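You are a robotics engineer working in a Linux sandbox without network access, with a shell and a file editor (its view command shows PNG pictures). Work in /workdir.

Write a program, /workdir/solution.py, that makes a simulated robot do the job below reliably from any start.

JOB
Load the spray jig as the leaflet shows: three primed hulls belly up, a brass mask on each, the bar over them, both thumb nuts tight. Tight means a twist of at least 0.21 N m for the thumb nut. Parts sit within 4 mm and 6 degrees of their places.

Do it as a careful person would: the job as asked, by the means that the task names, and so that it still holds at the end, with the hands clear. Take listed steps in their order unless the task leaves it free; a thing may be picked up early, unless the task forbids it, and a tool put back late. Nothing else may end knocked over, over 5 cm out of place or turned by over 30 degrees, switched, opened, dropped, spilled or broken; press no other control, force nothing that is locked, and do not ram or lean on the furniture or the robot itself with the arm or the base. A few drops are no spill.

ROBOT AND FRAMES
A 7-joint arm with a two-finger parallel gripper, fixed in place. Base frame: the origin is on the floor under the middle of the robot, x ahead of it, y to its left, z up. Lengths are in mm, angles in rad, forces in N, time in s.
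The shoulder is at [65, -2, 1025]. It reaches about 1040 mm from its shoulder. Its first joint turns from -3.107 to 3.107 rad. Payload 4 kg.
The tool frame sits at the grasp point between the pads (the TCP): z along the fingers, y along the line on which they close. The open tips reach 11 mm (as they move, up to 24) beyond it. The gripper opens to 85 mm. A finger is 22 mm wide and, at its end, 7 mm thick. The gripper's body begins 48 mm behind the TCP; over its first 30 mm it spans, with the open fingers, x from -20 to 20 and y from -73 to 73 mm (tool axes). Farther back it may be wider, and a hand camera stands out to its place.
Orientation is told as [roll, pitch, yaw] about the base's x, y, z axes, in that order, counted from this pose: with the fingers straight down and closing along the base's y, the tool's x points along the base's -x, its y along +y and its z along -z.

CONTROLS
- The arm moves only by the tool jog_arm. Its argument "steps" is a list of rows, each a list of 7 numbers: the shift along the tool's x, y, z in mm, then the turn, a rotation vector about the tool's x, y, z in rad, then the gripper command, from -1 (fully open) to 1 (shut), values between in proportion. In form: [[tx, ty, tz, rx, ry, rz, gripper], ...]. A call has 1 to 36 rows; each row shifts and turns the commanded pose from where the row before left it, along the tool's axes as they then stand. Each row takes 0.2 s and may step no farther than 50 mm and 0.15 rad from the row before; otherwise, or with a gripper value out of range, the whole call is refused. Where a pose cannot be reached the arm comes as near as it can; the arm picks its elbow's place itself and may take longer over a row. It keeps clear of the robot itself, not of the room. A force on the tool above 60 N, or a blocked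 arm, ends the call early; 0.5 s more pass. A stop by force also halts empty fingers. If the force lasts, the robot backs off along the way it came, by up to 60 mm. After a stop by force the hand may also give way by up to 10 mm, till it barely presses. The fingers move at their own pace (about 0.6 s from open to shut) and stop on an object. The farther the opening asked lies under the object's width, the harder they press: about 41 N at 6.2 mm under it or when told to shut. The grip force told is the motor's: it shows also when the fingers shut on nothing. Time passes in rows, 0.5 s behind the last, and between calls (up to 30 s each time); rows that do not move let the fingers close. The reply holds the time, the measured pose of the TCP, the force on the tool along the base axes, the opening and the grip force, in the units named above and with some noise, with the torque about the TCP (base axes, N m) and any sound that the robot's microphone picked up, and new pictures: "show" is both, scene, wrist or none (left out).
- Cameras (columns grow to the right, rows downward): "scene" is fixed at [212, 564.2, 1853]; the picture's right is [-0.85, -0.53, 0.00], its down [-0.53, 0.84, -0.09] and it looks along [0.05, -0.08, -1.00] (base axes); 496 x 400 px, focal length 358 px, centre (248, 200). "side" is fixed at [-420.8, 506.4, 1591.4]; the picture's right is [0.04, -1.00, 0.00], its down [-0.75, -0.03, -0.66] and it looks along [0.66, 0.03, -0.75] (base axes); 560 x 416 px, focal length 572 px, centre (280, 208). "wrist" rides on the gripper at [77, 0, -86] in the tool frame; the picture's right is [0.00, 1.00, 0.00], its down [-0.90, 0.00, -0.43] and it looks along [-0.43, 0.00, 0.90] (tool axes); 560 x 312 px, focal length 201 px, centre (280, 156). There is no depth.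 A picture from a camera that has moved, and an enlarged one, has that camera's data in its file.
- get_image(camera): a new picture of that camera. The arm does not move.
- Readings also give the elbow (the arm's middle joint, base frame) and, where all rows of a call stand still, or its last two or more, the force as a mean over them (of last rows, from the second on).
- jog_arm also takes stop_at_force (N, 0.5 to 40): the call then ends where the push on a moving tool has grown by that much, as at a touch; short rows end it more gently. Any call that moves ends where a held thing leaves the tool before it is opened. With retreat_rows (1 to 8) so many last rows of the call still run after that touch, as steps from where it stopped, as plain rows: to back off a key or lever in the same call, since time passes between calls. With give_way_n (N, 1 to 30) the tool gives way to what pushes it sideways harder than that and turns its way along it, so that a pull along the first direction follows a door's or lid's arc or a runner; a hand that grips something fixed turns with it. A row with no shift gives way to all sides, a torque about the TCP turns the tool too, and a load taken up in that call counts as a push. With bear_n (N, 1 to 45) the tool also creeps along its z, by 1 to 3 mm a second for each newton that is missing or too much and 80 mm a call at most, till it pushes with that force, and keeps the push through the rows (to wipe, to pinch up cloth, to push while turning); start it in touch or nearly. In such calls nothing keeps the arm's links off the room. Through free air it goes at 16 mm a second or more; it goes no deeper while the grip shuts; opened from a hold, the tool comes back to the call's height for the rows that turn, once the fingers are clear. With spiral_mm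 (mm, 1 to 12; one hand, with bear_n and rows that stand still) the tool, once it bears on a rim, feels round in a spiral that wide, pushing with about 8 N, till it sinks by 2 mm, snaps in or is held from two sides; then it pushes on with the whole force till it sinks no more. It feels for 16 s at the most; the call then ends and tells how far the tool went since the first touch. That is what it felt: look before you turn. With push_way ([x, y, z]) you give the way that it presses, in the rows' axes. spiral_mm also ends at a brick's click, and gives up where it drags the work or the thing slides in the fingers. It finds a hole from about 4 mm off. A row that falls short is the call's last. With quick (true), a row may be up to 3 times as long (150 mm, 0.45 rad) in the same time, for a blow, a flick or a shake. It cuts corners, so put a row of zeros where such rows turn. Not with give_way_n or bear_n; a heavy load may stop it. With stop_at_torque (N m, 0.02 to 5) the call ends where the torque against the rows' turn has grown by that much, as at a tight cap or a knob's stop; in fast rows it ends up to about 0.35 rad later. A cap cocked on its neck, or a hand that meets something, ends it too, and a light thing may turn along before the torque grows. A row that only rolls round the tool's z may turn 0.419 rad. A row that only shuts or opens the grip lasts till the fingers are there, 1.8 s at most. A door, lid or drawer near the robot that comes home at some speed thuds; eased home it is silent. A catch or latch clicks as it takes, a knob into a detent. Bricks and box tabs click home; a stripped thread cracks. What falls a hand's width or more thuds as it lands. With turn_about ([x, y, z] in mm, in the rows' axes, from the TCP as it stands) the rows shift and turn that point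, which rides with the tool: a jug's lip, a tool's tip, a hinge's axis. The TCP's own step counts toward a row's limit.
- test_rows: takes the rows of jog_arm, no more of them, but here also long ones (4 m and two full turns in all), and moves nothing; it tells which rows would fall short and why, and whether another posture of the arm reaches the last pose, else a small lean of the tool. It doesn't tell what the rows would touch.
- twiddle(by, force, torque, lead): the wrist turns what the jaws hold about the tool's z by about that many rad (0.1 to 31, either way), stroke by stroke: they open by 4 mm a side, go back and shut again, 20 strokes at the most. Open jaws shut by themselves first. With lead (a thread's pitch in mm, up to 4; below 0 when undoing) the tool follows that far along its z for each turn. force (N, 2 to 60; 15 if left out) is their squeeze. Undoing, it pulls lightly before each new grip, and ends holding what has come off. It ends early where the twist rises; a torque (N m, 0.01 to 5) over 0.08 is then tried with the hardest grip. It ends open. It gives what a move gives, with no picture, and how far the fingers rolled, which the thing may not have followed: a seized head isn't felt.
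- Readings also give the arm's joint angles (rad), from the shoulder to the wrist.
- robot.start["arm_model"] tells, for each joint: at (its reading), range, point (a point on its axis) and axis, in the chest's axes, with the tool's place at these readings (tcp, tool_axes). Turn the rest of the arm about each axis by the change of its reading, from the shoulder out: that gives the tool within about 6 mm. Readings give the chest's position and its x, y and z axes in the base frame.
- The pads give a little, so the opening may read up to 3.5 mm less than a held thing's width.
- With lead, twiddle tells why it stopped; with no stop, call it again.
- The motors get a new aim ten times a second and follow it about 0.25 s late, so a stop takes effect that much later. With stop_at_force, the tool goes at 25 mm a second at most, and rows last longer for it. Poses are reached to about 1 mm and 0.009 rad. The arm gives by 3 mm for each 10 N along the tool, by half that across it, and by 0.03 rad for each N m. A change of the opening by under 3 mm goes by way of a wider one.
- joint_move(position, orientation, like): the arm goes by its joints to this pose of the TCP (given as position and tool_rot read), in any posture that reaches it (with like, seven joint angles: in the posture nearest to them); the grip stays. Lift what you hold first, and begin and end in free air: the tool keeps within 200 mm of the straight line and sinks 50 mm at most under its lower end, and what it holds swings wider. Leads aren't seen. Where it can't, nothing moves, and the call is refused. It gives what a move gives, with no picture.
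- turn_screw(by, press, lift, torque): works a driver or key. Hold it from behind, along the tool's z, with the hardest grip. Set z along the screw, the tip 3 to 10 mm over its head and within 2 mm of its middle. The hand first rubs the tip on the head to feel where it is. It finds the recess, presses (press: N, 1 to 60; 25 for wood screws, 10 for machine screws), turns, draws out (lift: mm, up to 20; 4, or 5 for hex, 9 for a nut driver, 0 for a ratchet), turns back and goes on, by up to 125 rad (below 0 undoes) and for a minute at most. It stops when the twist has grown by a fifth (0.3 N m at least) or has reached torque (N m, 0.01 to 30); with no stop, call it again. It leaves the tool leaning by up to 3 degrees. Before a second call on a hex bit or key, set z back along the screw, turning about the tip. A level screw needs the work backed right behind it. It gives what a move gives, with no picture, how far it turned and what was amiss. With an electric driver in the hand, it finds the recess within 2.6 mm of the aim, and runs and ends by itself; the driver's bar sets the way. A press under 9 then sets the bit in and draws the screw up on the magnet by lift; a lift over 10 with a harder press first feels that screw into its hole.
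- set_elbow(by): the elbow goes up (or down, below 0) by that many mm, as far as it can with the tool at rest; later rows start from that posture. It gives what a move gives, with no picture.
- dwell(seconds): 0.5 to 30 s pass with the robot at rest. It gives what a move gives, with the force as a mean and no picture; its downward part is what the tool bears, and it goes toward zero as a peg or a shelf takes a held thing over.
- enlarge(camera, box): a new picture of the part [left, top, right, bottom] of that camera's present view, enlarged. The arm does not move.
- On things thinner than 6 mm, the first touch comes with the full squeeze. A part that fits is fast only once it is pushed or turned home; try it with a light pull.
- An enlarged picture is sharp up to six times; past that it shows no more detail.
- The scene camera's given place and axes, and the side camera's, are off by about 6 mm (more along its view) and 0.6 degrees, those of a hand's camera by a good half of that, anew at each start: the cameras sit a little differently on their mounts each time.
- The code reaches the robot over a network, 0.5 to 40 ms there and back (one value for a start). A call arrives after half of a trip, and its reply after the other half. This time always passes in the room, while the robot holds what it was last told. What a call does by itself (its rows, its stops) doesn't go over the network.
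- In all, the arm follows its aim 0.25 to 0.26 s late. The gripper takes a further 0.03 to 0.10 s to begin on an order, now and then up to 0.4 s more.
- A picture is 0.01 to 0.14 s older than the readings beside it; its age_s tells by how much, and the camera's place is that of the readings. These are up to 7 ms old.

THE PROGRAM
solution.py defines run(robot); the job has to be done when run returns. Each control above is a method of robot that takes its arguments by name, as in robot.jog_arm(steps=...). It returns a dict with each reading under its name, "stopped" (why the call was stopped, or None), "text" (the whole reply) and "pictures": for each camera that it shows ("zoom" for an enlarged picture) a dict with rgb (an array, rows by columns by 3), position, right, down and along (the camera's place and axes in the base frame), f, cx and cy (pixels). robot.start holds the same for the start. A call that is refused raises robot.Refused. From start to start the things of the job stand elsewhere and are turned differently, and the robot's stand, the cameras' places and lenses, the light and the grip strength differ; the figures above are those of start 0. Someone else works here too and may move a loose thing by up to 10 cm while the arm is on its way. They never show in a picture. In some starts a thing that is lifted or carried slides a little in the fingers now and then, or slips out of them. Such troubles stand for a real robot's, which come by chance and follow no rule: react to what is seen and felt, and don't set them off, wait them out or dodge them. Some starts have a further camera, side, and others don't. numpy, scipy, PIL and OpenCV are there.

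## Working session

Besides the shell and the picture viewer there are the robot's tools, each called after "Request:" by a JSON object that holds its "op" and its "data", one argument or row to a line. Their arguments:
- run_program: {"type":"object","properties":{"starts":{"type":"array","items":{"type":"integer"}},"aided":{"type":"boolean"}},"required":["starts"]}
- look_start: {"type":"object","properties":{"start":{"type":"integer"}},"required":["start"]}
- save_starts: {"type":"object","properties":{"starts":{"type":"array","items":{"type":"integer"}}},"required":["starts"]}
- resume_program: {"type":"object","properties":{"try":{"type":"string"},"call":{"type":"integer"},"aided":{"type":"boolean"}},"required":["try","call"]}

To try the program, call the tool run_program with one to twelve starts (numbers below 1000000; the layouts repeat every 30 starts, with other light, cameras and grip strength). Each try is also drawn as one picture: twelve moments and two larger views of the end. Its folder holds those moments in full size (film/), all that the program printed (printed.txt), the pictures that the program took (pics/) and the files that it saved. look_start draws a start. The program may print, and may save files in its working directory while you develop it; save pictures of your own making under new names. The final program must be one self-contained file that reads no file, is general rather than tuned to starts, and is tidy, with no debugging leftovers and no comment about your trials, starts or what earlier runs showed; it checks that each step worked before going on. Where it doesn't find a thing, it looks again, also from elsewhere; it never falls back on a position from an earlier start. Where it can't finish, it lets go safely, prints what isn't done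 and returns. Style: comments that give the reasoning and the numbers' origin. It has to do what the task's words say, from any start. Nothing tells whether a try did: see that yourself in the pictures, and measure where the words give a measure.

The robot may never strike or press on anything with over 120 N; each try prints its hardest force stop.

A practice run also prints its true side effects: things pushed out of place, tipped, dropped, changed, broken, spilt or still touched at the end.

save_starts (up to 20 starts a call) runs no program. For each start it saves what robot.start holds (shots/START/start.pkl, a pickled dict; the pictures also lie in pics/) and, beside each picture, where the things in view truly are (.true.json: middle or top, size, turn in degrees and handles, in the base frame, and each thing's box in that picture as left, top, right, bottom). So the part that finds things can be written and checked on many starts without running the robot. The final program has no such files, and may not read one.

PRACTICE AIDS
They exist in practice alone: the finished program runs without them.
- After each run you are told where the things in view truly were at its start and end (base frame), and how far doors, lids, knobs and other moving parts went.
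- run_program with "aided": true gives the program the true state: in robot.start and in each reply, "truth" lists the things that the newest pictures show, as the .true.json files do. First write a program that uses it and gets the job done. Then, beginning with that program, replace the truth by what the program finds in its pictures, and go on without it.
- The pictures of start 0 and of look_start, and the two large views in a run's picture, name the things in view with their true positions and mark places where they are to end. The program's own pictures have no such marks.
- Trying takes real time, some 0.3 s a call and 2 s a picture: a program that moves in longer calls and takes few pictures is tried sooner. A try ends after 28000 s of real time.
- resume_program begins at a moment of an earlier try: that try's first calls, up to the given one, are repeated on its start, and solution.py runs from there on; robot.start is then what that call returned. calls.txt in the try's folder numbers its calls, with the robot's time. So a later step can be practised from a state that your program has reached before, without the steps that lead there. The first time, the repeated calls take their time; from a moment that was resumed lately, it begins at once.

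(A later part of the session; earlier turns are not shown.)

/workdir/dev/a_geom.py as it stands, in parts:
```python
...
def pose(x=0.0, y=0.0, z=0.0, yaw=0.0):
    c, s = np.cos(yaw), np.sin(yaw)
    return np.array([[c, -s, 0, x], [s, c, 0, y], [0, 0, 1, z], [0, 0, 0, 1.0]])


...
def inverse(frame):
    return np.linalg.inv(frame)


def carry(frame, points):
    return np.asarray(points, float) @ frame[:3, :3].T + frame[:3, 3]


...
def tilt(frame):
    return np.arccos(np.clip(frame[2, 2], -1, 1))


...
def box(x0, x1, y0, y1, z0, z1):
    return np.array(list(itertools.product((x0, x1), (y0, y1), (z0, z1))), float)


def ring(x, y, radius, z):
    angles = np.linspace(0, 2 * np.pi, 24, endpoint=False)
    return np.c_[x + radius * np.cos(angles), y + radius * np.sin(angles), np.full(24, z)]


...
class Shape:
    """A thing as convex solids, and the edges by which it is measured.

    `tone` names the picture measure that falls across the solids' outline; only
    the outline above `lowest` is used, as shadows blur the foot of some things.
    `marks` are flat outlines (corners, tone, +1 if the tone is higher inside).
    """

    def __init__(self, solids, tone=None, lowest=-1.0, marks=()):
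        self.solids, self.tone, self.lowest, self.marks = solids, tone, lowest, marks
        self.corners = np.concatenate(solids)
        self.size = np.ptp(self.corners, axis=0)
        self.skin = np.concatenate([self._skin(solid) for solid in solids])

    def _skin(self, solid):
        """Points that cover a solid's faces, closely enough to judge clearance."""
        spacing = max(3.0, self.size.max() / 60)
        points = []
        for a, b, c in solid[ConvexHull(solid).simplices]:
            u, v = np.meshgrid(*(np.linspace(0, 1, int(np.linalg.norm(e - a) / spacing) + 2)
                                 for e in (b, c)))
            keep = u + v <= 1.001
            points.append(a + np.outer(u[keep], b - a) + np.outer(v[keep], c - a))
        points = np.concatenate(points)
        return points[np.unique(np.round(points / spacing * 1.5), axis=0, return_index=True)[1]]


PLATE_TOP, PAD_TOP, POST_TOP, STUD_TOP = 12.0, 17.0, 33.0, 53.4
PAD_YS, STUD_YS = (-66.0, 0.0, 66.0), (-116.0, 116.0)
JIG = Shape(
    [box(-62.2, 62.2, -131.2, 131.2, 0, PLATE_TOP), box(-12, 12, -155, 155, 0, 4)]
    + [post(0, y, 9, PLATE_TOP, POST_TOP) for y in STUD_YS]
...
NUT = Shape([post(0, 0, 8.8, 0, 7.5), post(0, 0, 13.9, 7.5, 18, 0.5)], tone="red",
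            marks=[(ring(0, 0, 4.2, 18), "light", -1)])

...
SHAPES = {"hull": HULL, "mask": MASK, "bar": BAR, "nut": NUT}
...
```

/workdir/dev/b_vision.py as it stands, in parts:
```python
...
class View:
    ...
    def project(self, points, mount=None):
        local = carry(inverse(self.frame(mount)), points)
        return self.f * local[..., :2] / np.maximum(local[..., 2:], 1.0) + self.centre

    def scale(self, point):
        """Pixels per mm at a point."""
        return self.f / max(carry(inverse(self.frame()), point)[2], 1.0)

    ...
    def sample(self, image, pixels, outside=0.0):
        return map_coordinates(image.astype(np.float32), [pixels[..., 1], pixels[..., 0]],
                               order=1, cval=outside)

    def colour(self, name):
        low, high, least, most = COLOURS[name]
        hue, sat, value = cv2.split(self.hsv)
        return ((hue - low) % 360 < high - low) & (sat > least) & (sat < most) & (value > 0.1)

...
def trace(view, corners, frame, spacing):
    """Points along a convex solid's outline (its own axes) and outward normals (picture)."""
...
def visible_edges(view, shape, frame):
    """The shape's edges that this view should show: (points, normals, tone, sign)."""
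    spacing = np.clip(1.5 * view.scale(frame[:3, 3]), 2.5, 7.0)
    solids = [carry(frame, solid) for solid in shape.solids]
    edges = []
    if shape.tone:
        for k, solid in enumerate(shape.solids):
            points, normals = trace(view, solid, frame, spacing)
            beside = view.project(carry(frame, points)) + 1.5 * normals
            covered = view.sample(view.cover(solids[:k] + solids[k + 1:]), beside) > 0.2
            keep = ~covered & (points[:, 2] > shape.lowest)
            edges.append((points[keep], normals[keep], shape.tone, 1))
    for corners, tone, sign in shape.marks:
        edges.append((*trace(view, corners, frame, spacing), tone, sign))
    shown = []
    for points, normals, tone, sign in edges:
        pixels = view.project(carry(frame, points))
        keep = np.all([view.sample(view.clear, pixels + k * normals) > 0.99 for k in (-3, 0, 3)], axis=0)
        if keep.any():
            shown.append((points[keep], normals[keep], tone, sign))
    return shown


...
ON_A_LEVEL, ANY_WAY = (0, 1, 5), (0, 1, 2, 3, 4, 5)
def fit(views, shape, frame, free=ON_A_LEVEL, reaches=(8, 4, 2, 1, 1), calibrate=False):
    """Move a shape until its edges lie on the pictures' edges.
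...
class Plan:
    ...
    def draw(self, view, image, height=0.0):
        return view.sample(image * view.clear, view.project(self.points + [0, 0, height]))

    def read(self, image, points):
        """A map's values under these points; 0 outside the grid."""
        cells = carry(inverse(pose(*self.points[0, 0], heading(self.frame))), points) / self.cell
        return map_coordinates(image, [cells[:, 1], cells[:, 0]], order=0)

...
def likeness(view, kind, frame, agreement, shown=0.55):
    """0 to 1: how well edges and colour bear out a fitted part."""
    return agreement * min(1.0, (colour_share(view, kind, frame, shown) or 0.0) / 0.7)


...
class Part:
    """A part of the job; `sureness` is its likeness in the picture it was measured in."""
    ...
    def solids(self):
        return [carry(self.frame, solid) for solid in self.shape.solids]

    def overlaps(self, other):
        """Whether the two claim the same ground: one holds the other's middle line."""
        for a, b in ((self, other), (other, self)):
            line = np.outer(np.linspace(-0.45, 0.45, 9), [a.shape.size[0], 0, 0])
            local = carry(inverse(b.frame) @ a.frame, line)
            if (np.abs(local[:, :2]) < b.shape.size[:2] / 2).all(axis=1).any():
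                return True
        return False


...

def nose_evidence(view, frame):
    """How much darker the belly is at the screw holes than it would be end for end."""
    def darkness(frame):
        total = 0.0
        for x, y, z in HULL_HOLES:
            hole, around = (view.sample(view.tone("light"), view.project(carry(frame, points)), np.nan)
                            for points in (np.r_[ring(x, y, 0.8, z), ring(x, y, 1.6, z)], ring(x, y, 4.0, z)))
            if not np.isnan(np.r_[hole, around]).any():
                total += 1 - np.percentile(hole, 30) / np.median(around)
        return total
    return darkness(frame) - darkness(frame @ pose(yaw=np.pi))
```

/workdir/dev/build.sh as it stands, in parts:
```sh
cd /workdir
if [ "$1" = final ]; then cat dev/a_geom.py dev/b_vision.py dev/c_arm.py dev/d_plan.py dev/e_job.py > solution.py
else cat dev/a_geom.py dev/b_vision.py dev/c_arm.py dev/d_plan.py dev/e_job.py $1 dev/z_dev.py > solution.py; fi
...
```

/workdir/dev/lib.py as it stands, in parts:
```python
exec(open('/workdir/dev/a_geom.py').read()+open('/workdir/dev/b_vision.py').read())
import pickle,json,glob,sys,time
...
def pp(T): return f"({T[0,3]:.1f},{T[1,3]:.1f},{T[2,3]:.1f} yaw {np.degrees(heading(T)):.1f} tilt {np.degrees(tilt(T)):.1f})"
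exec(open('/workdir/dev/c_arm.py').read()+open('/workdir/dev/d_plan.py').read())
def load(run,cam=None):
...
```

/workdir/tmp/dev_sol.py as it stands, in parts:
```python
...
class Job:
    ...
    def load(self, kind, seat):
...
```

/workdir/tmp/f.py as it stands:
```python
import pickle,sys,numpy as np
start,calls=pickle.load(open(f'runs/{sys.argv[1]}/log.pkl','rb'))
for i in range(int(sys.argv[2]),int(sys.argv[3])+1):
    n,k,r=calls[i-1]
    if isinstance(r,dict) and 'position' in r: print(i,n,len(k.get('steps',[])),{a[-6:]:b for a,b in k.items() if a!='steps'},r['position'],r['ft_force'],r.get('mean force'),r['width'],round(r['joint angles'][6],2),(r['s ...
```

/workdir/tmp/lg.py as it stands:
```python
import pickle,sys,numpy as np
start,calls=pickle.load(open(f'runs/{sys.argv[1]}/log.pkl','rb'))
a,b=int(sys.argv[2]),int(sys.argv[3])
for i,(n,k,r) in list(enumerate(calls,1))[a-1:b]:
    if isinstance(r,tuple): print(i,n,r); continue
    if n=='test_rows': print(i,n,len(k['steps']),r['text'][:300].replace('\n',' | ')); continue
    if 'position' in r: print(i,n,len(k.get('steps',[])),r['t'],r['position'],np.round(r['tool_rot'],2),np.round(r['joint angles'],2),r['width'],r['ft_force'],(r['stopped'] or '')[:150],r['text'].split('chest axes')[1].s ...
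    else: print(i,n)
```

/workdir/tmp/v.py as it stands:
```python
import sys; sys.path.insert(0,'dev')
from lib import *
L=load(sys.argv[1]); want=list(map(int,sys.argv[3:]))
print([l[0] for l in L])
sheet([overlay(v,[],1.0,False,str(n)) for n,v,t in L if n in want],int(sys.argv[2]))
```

```bash
cd /workdir; sed -n '/^\[20[0-9]\]/,/^\[216\]/p' runs/022_start19/dbg.txt | head; python3 tmp/lg.py 022_start19 208 224 | cut -c1-330; echo; sed -n 1,22p runs/022_start25/dbg.txt | cut -c1-170; python3 tmp/f.py 022_start25 28 46 2>/dev/null
```

```text
[202]   down (-0.1 -0.5 -0.4 | 0 -0 -1) stopped in row 10: the force on the tool changed by as much 
[205]   put (0.2 -0.6 0.0 | 0 0 -2) 0.83 true (-0.3 -0.7 -0.7 yaw 0 tilt 0)
[210]   touch -0.5
[210] plan mask D705 lean 0.0 cost 0.2 True
[212] cannot follow 1
[213] cannot follow 2
[214] cannot follow 2
[215] cannot follow 3
[216] cannot follow 3
208 jog_arm 14 367.1 [351.9, 536.7, 819.7] [-0.   -0.   -0.71] [ 1.53  1.15  1.14  1.17  2.14 -1.38 -1.22] 0.1 [0.0, -0.2, 0.4] stopped in row 9: the force on the tool changed by as much as was asked; the commanded pose now lies on the row's line, as far along as the tool got 
209 jog_arm 8 369.2 [353.1, 536.7, 875.3] [ 0.    0.   -0.71] [ 1.52  1.07  1.17  1.11  2.19 -1.48 -1.25] 0.1 [-0.2, 0.9, 0.1]  []
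210 jog_arm 1 370.5 [353.0, 536.6, 875.2] [ 0.    0.   -0.71] [ 1.52  1.07  1.17  1.11  2.19 -1.48 -1.25] 85.3 [-0.5, 0.2, -1.2]  []
211 jog_arm 1 372.9 [353.0, 536.7, 875.2] [ 0.    0.   -0.71] [ 1.52  1.07  1.17  1.11  2.19 -1.48 -1.25] 85.3 [0.0, 0.1, -0.4]  []
212 test_rows 20 would fall short: row 16, 17, 18, 19, 20 (row 16: joint 7 at its end (1 is at the shoulder); short by 13.0 mm and 0.105 rad; another posture of the arm reaches the last pose)
213 test_rows 21 would fall short: row 17, 18, 19, 20, 21 (row 17: joint 7 at its end (1 is at the shoulder); short by 11.0 mm and 0.105 rad; another posture of the arm reaches the last pose)
214 test_rows 23 would fall short: row 18, 19, 20, 21, 22, 23 (row 18: joint 7 at its end (1 is at the shoulder); short by 13.0 mm and 0.105 rad; another posture of the arm reaches the last pose)
215 test_rows 24 would fall short: row 19, 20, 21, 22, 23, 24 (row 19: joint 7 at its end (1 is at the shoulder); short by 13.0 mm and 0.105 rad; another posture of the arm reaches the last pose)
216 test_rows 25 would fall short: row 20, 21, 22, 23, 24, 25 (row 20: joint 7 at its end (1 is at the shoulder); short by 15.0 mm and 0.122 rad; another posture of the arm reaches the last pose)
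217 test_rows 12 every row is in reach
218 jog_arm 15 377.3 [298.0, 481.5, 959.8] [-0.   -0.   -2.35] [ 1.74  1.01  1.53  1.32  2.13 -1.67 -2.75] 85.3 [-0.7, -1.0, -0.3]  []
219 jog_arm 1 379.3 [298.1, 481.4, 959.9] [-0.    0.   -2.35] [ 1.74  1.    1.53  1.32  2.13 -1.67 -2.75] 85.3 [-0.5, -0.9, -0.3]  []
220 test_rows 12 would fall short: row 7, 8, 9, 10, 11, 12 (row 7: joint 7 at its end (1 is at the shoulder); short by 21.0 mm and 0.07 rad; another posture of the arm reaches the last pose)
221 test_rows 13 would fall short: row 8, 9, 10, 11, 12, 13 (row 8: joint 7 at its end (1 is at the shoulder); short by 21.0 mm and 0.07 rad; another posture of the arm reaches the last pose)
222 test_rows 14 would fall short: row 8, 9, 10, 11, 12, 13, 14 (row 8: joint 7 at its end (1 is at the shoulder); short by 16.0 mm and 0.052 rad; another posture of the arm reaches the last pose)
223 test_rows 15 would fall short: row 9, 10, 11, 12, 13, 14, 15 (row 9: joint 7 at its end (1 is at the shoulder); short by 18.0 mm and 0.052 rad; another posture of the arm reaches the last pose)
224 test_rows 16 would fall short: row 10, 11, 12, 13, 14, 15, 16 (row 10: joint 6, 7 at its end (1 is at the shoulder); short by 22.0 mm and 0.07 rad; another posture of the arm reaches the last pose)

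[16] jig (318.6,502.9,740.0 yaw 45.0 tilt 0.0) 0.96 [-0.5  6.1 -9.9 -4.1  1.5 -2.6]
[16] leaflet (113.0,-12.0,0.0 yaw 2.0 tilt 0.0)
[16] stock h3/-180 h2/0 n1/0 n2/0 m1/180 b2/-0 h4/-180 m0/-0 m1/0
[20] stock h3/-180 h2/0 n2/0 h4/-180 m1/0 n1/0 m2/180 m1/0 b2/-0
[24] stock m1/0 n1/0 m2/180 m1/0 h2/-180 h2/0 h1/180 n2/0 b2/-0
[24] plan hull D606 lean 0.0 cost 0.7 True
[28] measure hull 2/-0 1.0 1.35
[33] held (-0.7 -0.6 0.0 | 0 0 4) 0.99 (-0.4 -1.0 2.4 | 0 27 14) 0.97 true (-1.5 0.1 -0.1 yaw 0 tilt 0) w 41.4
[38] held (-1.8 -2.8 -0.0 | -0 0 -13) 0.22 (-8.3 -0.4 -26.6 | -1 -103 43) 0.21 true (-8.0 17.6 -14.0 yaw -1 tilt 4) w 6.2
[38] TROUBLE the hull does not lie in the fingers as it should 6.2 (14.0,-65.5,55.2 yaw -0.5 tilt 179.8)
[44] stock m1/0 h4/-180 m2/180 b2/-0 n3/0 n1/0 m1/0 h3/-180
[44] plan hull D688 lean 0.0 cost 0.9 True
[48] measure hull 1/0 0.75 1.25
[48] plan hull D685 lean 0.0 cost 1.7 True
[52] measure hull 1/0 1.0 1.27
[57] held (0.0 0.7 0.0 | 0 0 9) 0.99 (0.7 0.8 0.9 | -0 -24 7) 0.98 true (-0.5 -0.3 -0.1 yaw -0 tilt 1) w 41.2
[62] held (1.7 -0.0 0.0 | 0 -0 -25) 0.77 (4.0 2.2 10.7 | 5 449 -104) 0.64 true (-0.3 -1.4 -2.7 yaw -1 tilt 3) w 40.7
[67]   down (1.6 -1.4 18.6 | -2 -0 -3) stopped in row 3: the force on the tool changed by as much a
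[68]   felt (0.1 -3.1 12.5 | 36 25 77) None
[73] held (-2.1 -1.7 -0.0 | 0 -0 13) 0.61 (-6.2 -4.2 -10.6 | -2 41 18) 0.81 true (-1.9 -1.1 4.8 yaw 1 tilt 0) w 40.7
[78]   down (-2.6 -1.1 17.1 | -5 2 0) stopped in row 3: the force on the tool changed by as much a
[79]   felt (-3.4 -3.0 11.9 | 20 -9 78) None
29 jog_arm 1 {} [76.4, 616.6, 840.3] [-0.5, -0.4, 0.1] [0.12, -0.03, 0.09] 57.1 0.06 
30 jog_arm 16 {'_force': 6} [75.1, 618.6, 778.2] [-0.5, 0.5, -0.8] [-0.17, 0.26, -0.07] 57.1 0.06 
31 jog_arm 6 {'_force': 6} [73.7, 618.0, 764.7] [-0.7, 0.4, 0.3] [0.17, -0.17, -0.17] 57.1 0.05 
32 jog_arm 1 {} [73.5, 617.6, 765.2] [-0.9, 0.0, 0.5] [-0.12, 0.07, 0.18] 41.4 0.05 
34 jog_arm 10 {} [73.5, 616.8, 839.7] [0.0, -0.3, -0.8] [-0.09, 0.13, -0.11] 41.4 0.05 
36 jog_arm 17 {} [373.3, 466.9, 841.7] [0.6, 0.1, 0.2] [0.18, -0.15, -0.08] 41.4 -0.1 
37 jog_arm 8 {} [374.8, 466.5, 795.2] [-0.1, -0.6, 0.4] [0.06, 0.27, -0.29] 6.2 -0.1 
39 jog_arm 1 {} [374.9, 466.6, 795.4] [-0.4, 1.1, 0.8] [0.18, 0.08, 0.31] 49.2 -0.1 
40 jog_arm 11 {} [376.1, 466.2, 870.0] [-0.4, -0.6, 0.9] [-0.02, -0.28, 0.3] 49.2 -0.1 
41 jog_arm 1 {} [376.1, 466.2, 870.0] [0.7, 0.0, 0.5] [0.14, -0.17, 0.12] 85.3 -0.1 
43 jog_arm 8 {} [317.0, 407.8, 1020.4] [0.2, 0.8, -0.7] [-0.29, -0.15, 0.01] 85.3 -0.22 
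45 jog_arm 1 {} [317.0, 407.8, 1020.3] [-0.7, -0.1, -0.5] [0.09, 0.51, -0.23] 85.3 -0.22 
```

```bash
cd /workdir; python3 tmp/v.py 022_start25 2 32 38 44 45 43 64 | cut -c1-200
```

```text
[3, 5, 7, 9, 11, 20, 24, 28, 33, 38, 44, 48, 52, 57, 62, 73, 84, 95, 100, 105, 116, 127, 138, 143, 148, 159, 170, 178, 183, 188, 197]
```

View /workdir/tmp/a.png

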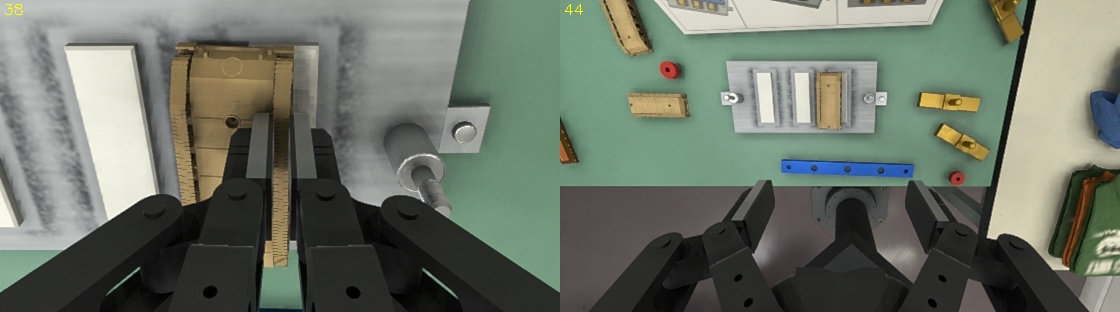

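```bash
cd /workdir; python3 - <<'E'
import pickle,numpy as np,glob
for d in sorted(glob.glob('runs/02[012]_start*')):
    start,calls=pickle.load(open(d+'/log.pkl','rb'))
    J=np.array([r['joint angles'] for n,k,r in calls if isinstance(r,dict) and 'joint angles' in r])
    print(d[5:],'j1max %.2f j3 %.2f..%.2f j5 %.2f..%.2f j6min %.2f'%(J[:,0].max(),J[:,2].min(),J[:,2].max(),J[:,4].min(),J[:,4].max(),J[:,5].min()), [n for n,k,r in calls if n=='joint_move'])
E
python3 tmp/lg.py 022_start19 80 130 | grep jog | awk 'NR%2==0' | cut -c1-125; sed -n '/^\[8[0-9]\]/,/^\[130\]/p' runs/022_start19/dbg.txt | grep "plan\|pull"
```

```text
020_start1 j1max 0.98 j3 -1.14..0.79 j5 -0.69..0.94 j6min 0.50 []
020_start15 j1max 2.02 j3 -1.13..0.85 j5 -0.56..1.04 j6min 0.24 []
020_start3 j1max 2.20 j3 -0.70..1.15 j5 -0.74..0.65 j6min 0.45 []
020_start6 j1max 1.80 j3 -1.21..0.63 j5 -0.56..1.07 j6min 0.44 []
020_start7 j1max 2.06 j3 -0.77..0.72 j5 -0.57..0.70 j6min 0.30 []
020_start8 j1max 1.71 j3 -1.16..0.65 j5 -0.58..1.10 j6min 0.62 []
021_start10 j1max 1.62 j3 -0.98..0.83 j5 -0.71..0.94 j6min 0.34 []
021_start11 j1max 1.63 j3 -0.56..0.82 j5 -0.73..0.51 j6min 0.45 []
021_start12 j1max 1.12 j3 -0.36..0.80 j5 -0.71..0.33 j6min 0.59 []
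021_start13 j1max 1.62 j3 -0.78..0.76 j5 -0.66..0.69 j6min 0.33 []
021_start17 j1max 1.73 j3 -0.00..0.08 j5 -0.02..0.00 j6min 1.37 []
021_start18 j1max 1.63 j3 -0.40..0.61 j5 -0.54..0.38 j6min 0.59 []
021_start19 j1max 2.43 j3 -0.66..0.97 j5 -0.55..0.57 j6min 0.15 []
021_start9 j1max 1.59 j3 -0.81..0.74 j5 -0.65..0.70 j6min 0.36 []
022_start11 j1max 1.73 j3 -1.05..0.82 j5 -0.73..0.97 j6min 0.46 []
022_start12 j1max 1.12 j3 -1.27..0.80 j5 -0.72..1.13 j6min 0.59 []
022_start13 j1max 1.67 j3 -1.02..0.72 j5 -0.65..0.90 j6min 0.35 []
022_start17 j1max 1.74 j3 -0.74..0.71 j5 -0.63..0.65 j6min 0.60 ['joint_move']
022_start18 j1max 1.81 j3 -1.12..0.63 j5 -0.56..1.03 j6min 0.38 []
022_start19 j1max 1.87 j3 -0.49..1.57 j5 -0.55..2.45 j6min -1.68 []
022_start20 j1max 1.52 j3 -0.86..0.82 j5 -0.73..0.74 j6min 0.47 []
022_start22 j1max 1.22 j3 -1.04..0.72 j5 -0.65..0.91 j6min 0.19 []
022_start23 j1max 1.72 j3 -0.94..0.73 j5 -0.64..0.85 j6min 0.21 []
022_start24 j1max 1.56 j3 -0.99..0.90 j5 -0.62..0.88 j6min 0.44 []
022_start25 j1max 1.69 j3 -0.18..0.67 j5 -0.57..0.17 j6min 0.81 []
022_start26 j1max 1.74 j3 -0.70..0.80 j5 -0.69..0.62 j6min 0.57 []
82 jog_arm 6 160.4 [13.0, 679.2, 839.8] [ 0.  -0.  -0.7] [ 1.58  1.1  -0.2   0.7   0.19  1.35  0.72] 85.3 [0.5, -0.5, -0.3]  
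85 jog_arm 16 165.3 [14.3, 679.8, 777.5] [-0.   0.  -0.7] [ 1.57  1.17 -0.21  0.75  0.2   1.24  0.73] 57.1 [0.7, 0.3, -0.3]  
87 jog_arm 1 168.5 [14.9, 678.7, 766.6] [ 0.   0.  -0.7] [ 1.57  1.18 -0.2   0.77  0.2   1.21  0.72] 40.8 [0.3, -0.6, 0.8]  [
91 jog_arm 18 175.6 [354.6, 537.3, 841.0] [-0.    0.   -2.35] [ 1.13  0.9   0.13  1.13 -0.12  1.12 -0.21] 40.8 [0.1, 0.3, 0.7
94 jog_arm 7 179.8 [354.7, 538.8, 786.2] [ 0.    0.   -2.35] [ 1.13  0.97  0.12  1.16 -0.12  1.02 -0.21] 40.8 [0.4, -0.8, -1.
96 jog_arm 4 182.4 [354.0, 538.0, 786.1] [ 0.    0.   -2.35] [ 1.13  0.97  0.12  1.16 -0.12  1.02 -0.21] 40.8 [0.4, -0.3, -0.
98 jog_arm 12 185.8 [353.6, 537.6, 778.7] [-0.    0.   -2.36] [ 1.12  0.98  0.12  1.18 -0.12  1.   -0.21] 40.8 [1.1, 0.5, -0.
100 jog_arm 11 189.5 [355.3, 536.2, 853.8] [-0.    0.   -2.36] [ 1.12  0.88  0.12  1.12 -0.1   1.15 -0.22] 49.3 [0.8, 0.4, -0
103 jog_arm 8 193.1 [340.1, 550.2, 806.4] [ 0.    0.   -2.36] [ 1.15  0.95  0.12  1.13 -0.1   1.07 -0.25] 0.0 [-0.5, 0.5, -0.
105 jog_arm 8 197.4 [342.3, 548.3, 847.6] [ 0.    0.   -2.36] [ 1.15  0.9   0.12  1.09 -0.09  1.15 -0.26] 0.0 [-1.0, -0.6, 0.
107 jog_arm 1 199.9 [342.3, 548.3, 847.5] [ 0.    0.   -2.36] [ 1.15  0.9   0.12  1.09 -0.09  1.15 -0.26] 85.2 [-0.5, 0.1, -0
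111 jog_arm 1 204.3 [281.6, 847.4, 846.5] [ 0.    0.9  -2.59] [ 1.66  1.4   0.69  0.41  0.14  0.92 -1.2 ] 85.2 [0.6, 0.2, 0.5
115 jog_arm 1 206.8 [268.8, 845.8, 839.0] [-0.    0.9  -2.59] [ 1.7   1.4   0.7   0.46  0.15  0.9  -1.24] 76.5 [0.9, 0.6, -0.
117 jog_arm 6 212.5 [270.9, 846.2, 766.4] [ 0.    0.9  -2.59] [ 1.67  1.53  0.71  0.38  0.16  0.88 -1.31] 76.5 [0.4, -0.1, 0.
120 jog_arm 10 216.9 [272.4, 845.4, 840.4] [ 0.    0.9  -2.59] [ 1.68  1.4   0.69  0.44  0.16  0.92 -1.23] 40.6 [-0.7, -0.6, 
123 jog_arm 10 223.9 [37.9, 657.2, 781.4] [-0.    0.9  -0.71] [ 1.25  1.03 -0.01  1.56  1.68 -0.81 -0.73] 40.6 [0.1, -0.2, -1
126 jog_arm 4 227.4 [37.3, 659.6, 770.3] [-0.    0.9  -0.71] [ 1.26  1.05  0.    1.55  1.65 -0.82 -0.71] 40.6 [0.3, 0.1, 0.7]
128 jog_arm 4 230.0 [37.7, 658.5, 771.2] [-0.    0.9  -0.71] [ 1.26  1.05  0.    1.55  1.66 -0.82 -0.71] 40.6 [0.2, 0.2, 0.1]
130 jog_arm 1 232.5 [36.8, 658.9, 768.5] [ 0.01  0.9  -0.7 ] [ 1.26  1.06 -0.    1.56  1.64 -0.8  -0.69] 49.3 [-0.1, -0.8, -0
[106] plan hull D885 lean 0.9 cost 16.2 False
[110] plan hull D886 lean 0.9 cost 16.9 False
[131] plan hull D680 lean 0.0 cost 0.8 True
[156] plan mask D637 lean 0.0 cost 0.0 True
[183] plan mask D517 lean 0.0 cost 0.1 True
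[210] plan mask D705 lean 0.0 cost 0.2 True
[218] plan mask D705 lean 0.0 cost 0.2 True
[226] plan mask D705 lean 0.0 cost 0.2 True
[234] plan mask D705 lean 0.0 cost 0.2 True
[242] plan mask D705 lean 0.0 cost 0.2 True
[250] plan mask D705 lean 0.0 cost 0.2 True
[258] plan mask D705 lean 0.0 cost 0.2 True
[266] plan mask D705 lean 0.0 cost 0.2 True
[274] plan mask D705 lean 0.0 cost 0.2 True
[282] plan mask D705 lean 0.0 cost 0.2 True
```

```bash
cd /workdir; cp -r dev dev_022; python3 - <<'E'
def sub(path, old, new):
    s=open(path).read(); assert s.count(old)==1,(path,old,s.count(old)); open(path,'w').write(s.replace(old,new))
def between(path, a, b, new):
    s=open(path).read(); i=s.index(a); j=s.index(b,i) if b else len(s); open(path,'w').write(s[:i]+new+s[j:])
a='dev/a_geom.py'; b='dev/b_vision.py'; c='dev/c_arm.py'; d='dev/d_plan.py'; e='dev/e_job.py'

sub(a,'''            marks=[(ring(0, 0, 4.2, 18), "light", -1)])''','''            marks=[(ring(0, 0, 4.2, z), "light", -1) for z in (0, 18)])''')
sub(a,'''JIG = Shape(
''','''PADS = Shape([box(-43.7, 43.7, y - 13.1, y + 13.1, PLATE_TOP, PAD_TOP) for y in PAD_YS])
JIG = Shape(
''')
sub(a,'''    `marks` are flat outlines (corners, tone, +1 if the tone is higher inside).
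''','''    `marks` are level outlines (corners, tone, +1 if the tone is higher inside); those
    at height 0 are on the underside.
''')
sub(a,'''        self.size = np.ptp(self.corners, axis=0)
''','''        self.size = np.ptp(self.corners, axis=0)
        self.middle = self.corners.min(axis=0) + self.size / 2
''')
sub(b,'''    for corners, tone, sign in shape.marks:
        edges.append((*trace(view, corners, frame, spacing), tone, sign))
''','''    eye = carry(inverse(frame), view.frame()[:3, 3])
    for corners, tone, sign in shape.marks:
        if (eye[2] > corners[0, 2]) == (corners[0, 2] > 0):
            edges.append((*trace(view, corners, frame, spacing), tone, sign))
''')
sub(b,'''    def overlaps(self, other):''','''    def middle(self):
        return carry(self.frame, self.shape.middle)

    def is_level(self):
        return tilt(self.frame) < 0.01

    def overlaps(self, other):''')
sub(b,'''def nose_evidence(view, frame):''','''def stray_colour(view, kind, known):
    """For each pixel, 0 to 1: how likely it shows this kind of part, and none of the known ones."""
    def covered(kinds):
        cover = view.cover([solid for part in known if part.kind in kinds for solid in part.solids()])
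        return cv2.dilate(cover.astype(np.uint8), np.ones((5, 5), np.uint8)) > 0

    chance = view.colour(kind).astype(np.float32)
    if kind == "mask":  # in front of a hull, only brass's stronger colour tells
        chance *= np.where(covered(["hull"]), np.interp(view.hsv[..., 1], (0.45, 0.6), (0.3, 1)), 1)
    chance[covered([kind, "mask"] if kind == "hull" else [kind])] *= 0.3
    return chance


def spot_stray(view, kind, known, plan, near):
    """Where a patch of a part's colour lies that no known part explains, or None."""
    patch = plan.draw(view, stray_colour(view, kind, known) > 0.9, 15.0)
    patch = cv2.GaussianBlur(patch, (0, 0), SHAPES[kind].size[0] / 4 / plan.cell)
    # Of several patches the nearer is taken, as a part seldom gets far.
    score = patch / (1 + np.linalg.norm(plan.points - near, axis=-1) / 200)
    cell = np.unravel_index(score.argmax(), score.shape)
    return plan.points[cell] if patch[cell] > 0.08 else None


def find_fallen(views, kind, known, spot):
    """A part that lies near a spot on the bench in any attitude and at any height, or None.

    Many random poses climb toward those that the colour fills in all the views;
    the best of them that differ are then fitted to the edges.
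    """
    shape, random, count = SHAPES[kind], np.random.default_rng(0), 400
    points = random.permutation(shape.skin)[:80] - shape.middle
    maps = [cv2.GaussianBlur(np.where(view.clear, stray_colour(view, kind, known), 0.5), (0, 0), view.scale(spot))
            for view in views]

    def filled(turns, places):
        cloud = np.einsum("nij,pj->npi", turns, points) + places[:, None]
        sunk = np.maximum(spot[2] - cloud[..., 2].min(axis=1), 0)
        return np.mean([view.sample(image, view.project(cloud), 0.3) for view, image in zip(views, maps)],
                       axis=(0, 2)) - 0.05 * sunk

    # A hull or a bar is too flat to tip over; a mask or a nut may lie in any way.
    tips = np.where(np.arange(count) % 2 & (kind in ("mask", "nut")), np.pi, 0.4) * random.random(count)
    yaws = random.uniform(-np.pi, np.pi, (2, count))
    turns = Rotation.from_euler("zxz", np.c_[yaws[0], tips, yaws[1]]).as_matrix()
    places = spot + random.normal([0, 0, 30], 15, (count, 3))
    scores = filled(turns, places)
    for step in np.geomspace(10, 0.7, 150):
        # Each turn moves the part's far corners about as much as a shift does.
        nudges = Rotation.from_rotvec(random.normal(0, 1, (count, 3)) * step / (np.linalg.norm(shape.size) - shape.size))
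        trial = turns @ nudges.as_matrix(), places + random.normal(0, step / 2, (count, 3))
        trial_scores = filled(*trial)
        better = trial_scores > scores
        turns[better], places[better], scores[better] = trial[0][better], trial[1][better], trial_scores[better]

    tried, found = [], []
    for k in np.argsort(-scores):
        if len(tried) < 24 and all(np.linalg.norm(places[k] - places[j]) > 5 or turns[k, :, 2] @ turns[j, :, 2] < 0.95
                                   for j in tried):
            tried.append(k)
            frame = pose(*(places[k] - turns[k] @ shape.middle))
            frame[:3, :3] = turns[k]
            frame, agreement = fit(views, shape, frame, ANY_WAY, (6, 3, 1.5, 1))
            found.append(Part(kind, frame, np.mean([likeness(view, kind, frame, agreement, 0.25) for view in views])))
    found = [part for part in found if part.sureness > 0.5
             and all(np.linalg.norm(part.middle() - other.middle()) > 8 for other in known)]
    return max(found, key=lambda part: part.sureness, default=None)


def nose_evidence(view, frame):''')
E
sed -n '/def viewpoint/,$p' dev/d_plan.py | head -3
```

```text
    def viewpoint(self, point, distance, turn=0.0):
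        """A hand pose whose camera sees a point from this far, clear of the fingers."""
        # The open part of the picture is centred 10 degrees off the tool's z.
```

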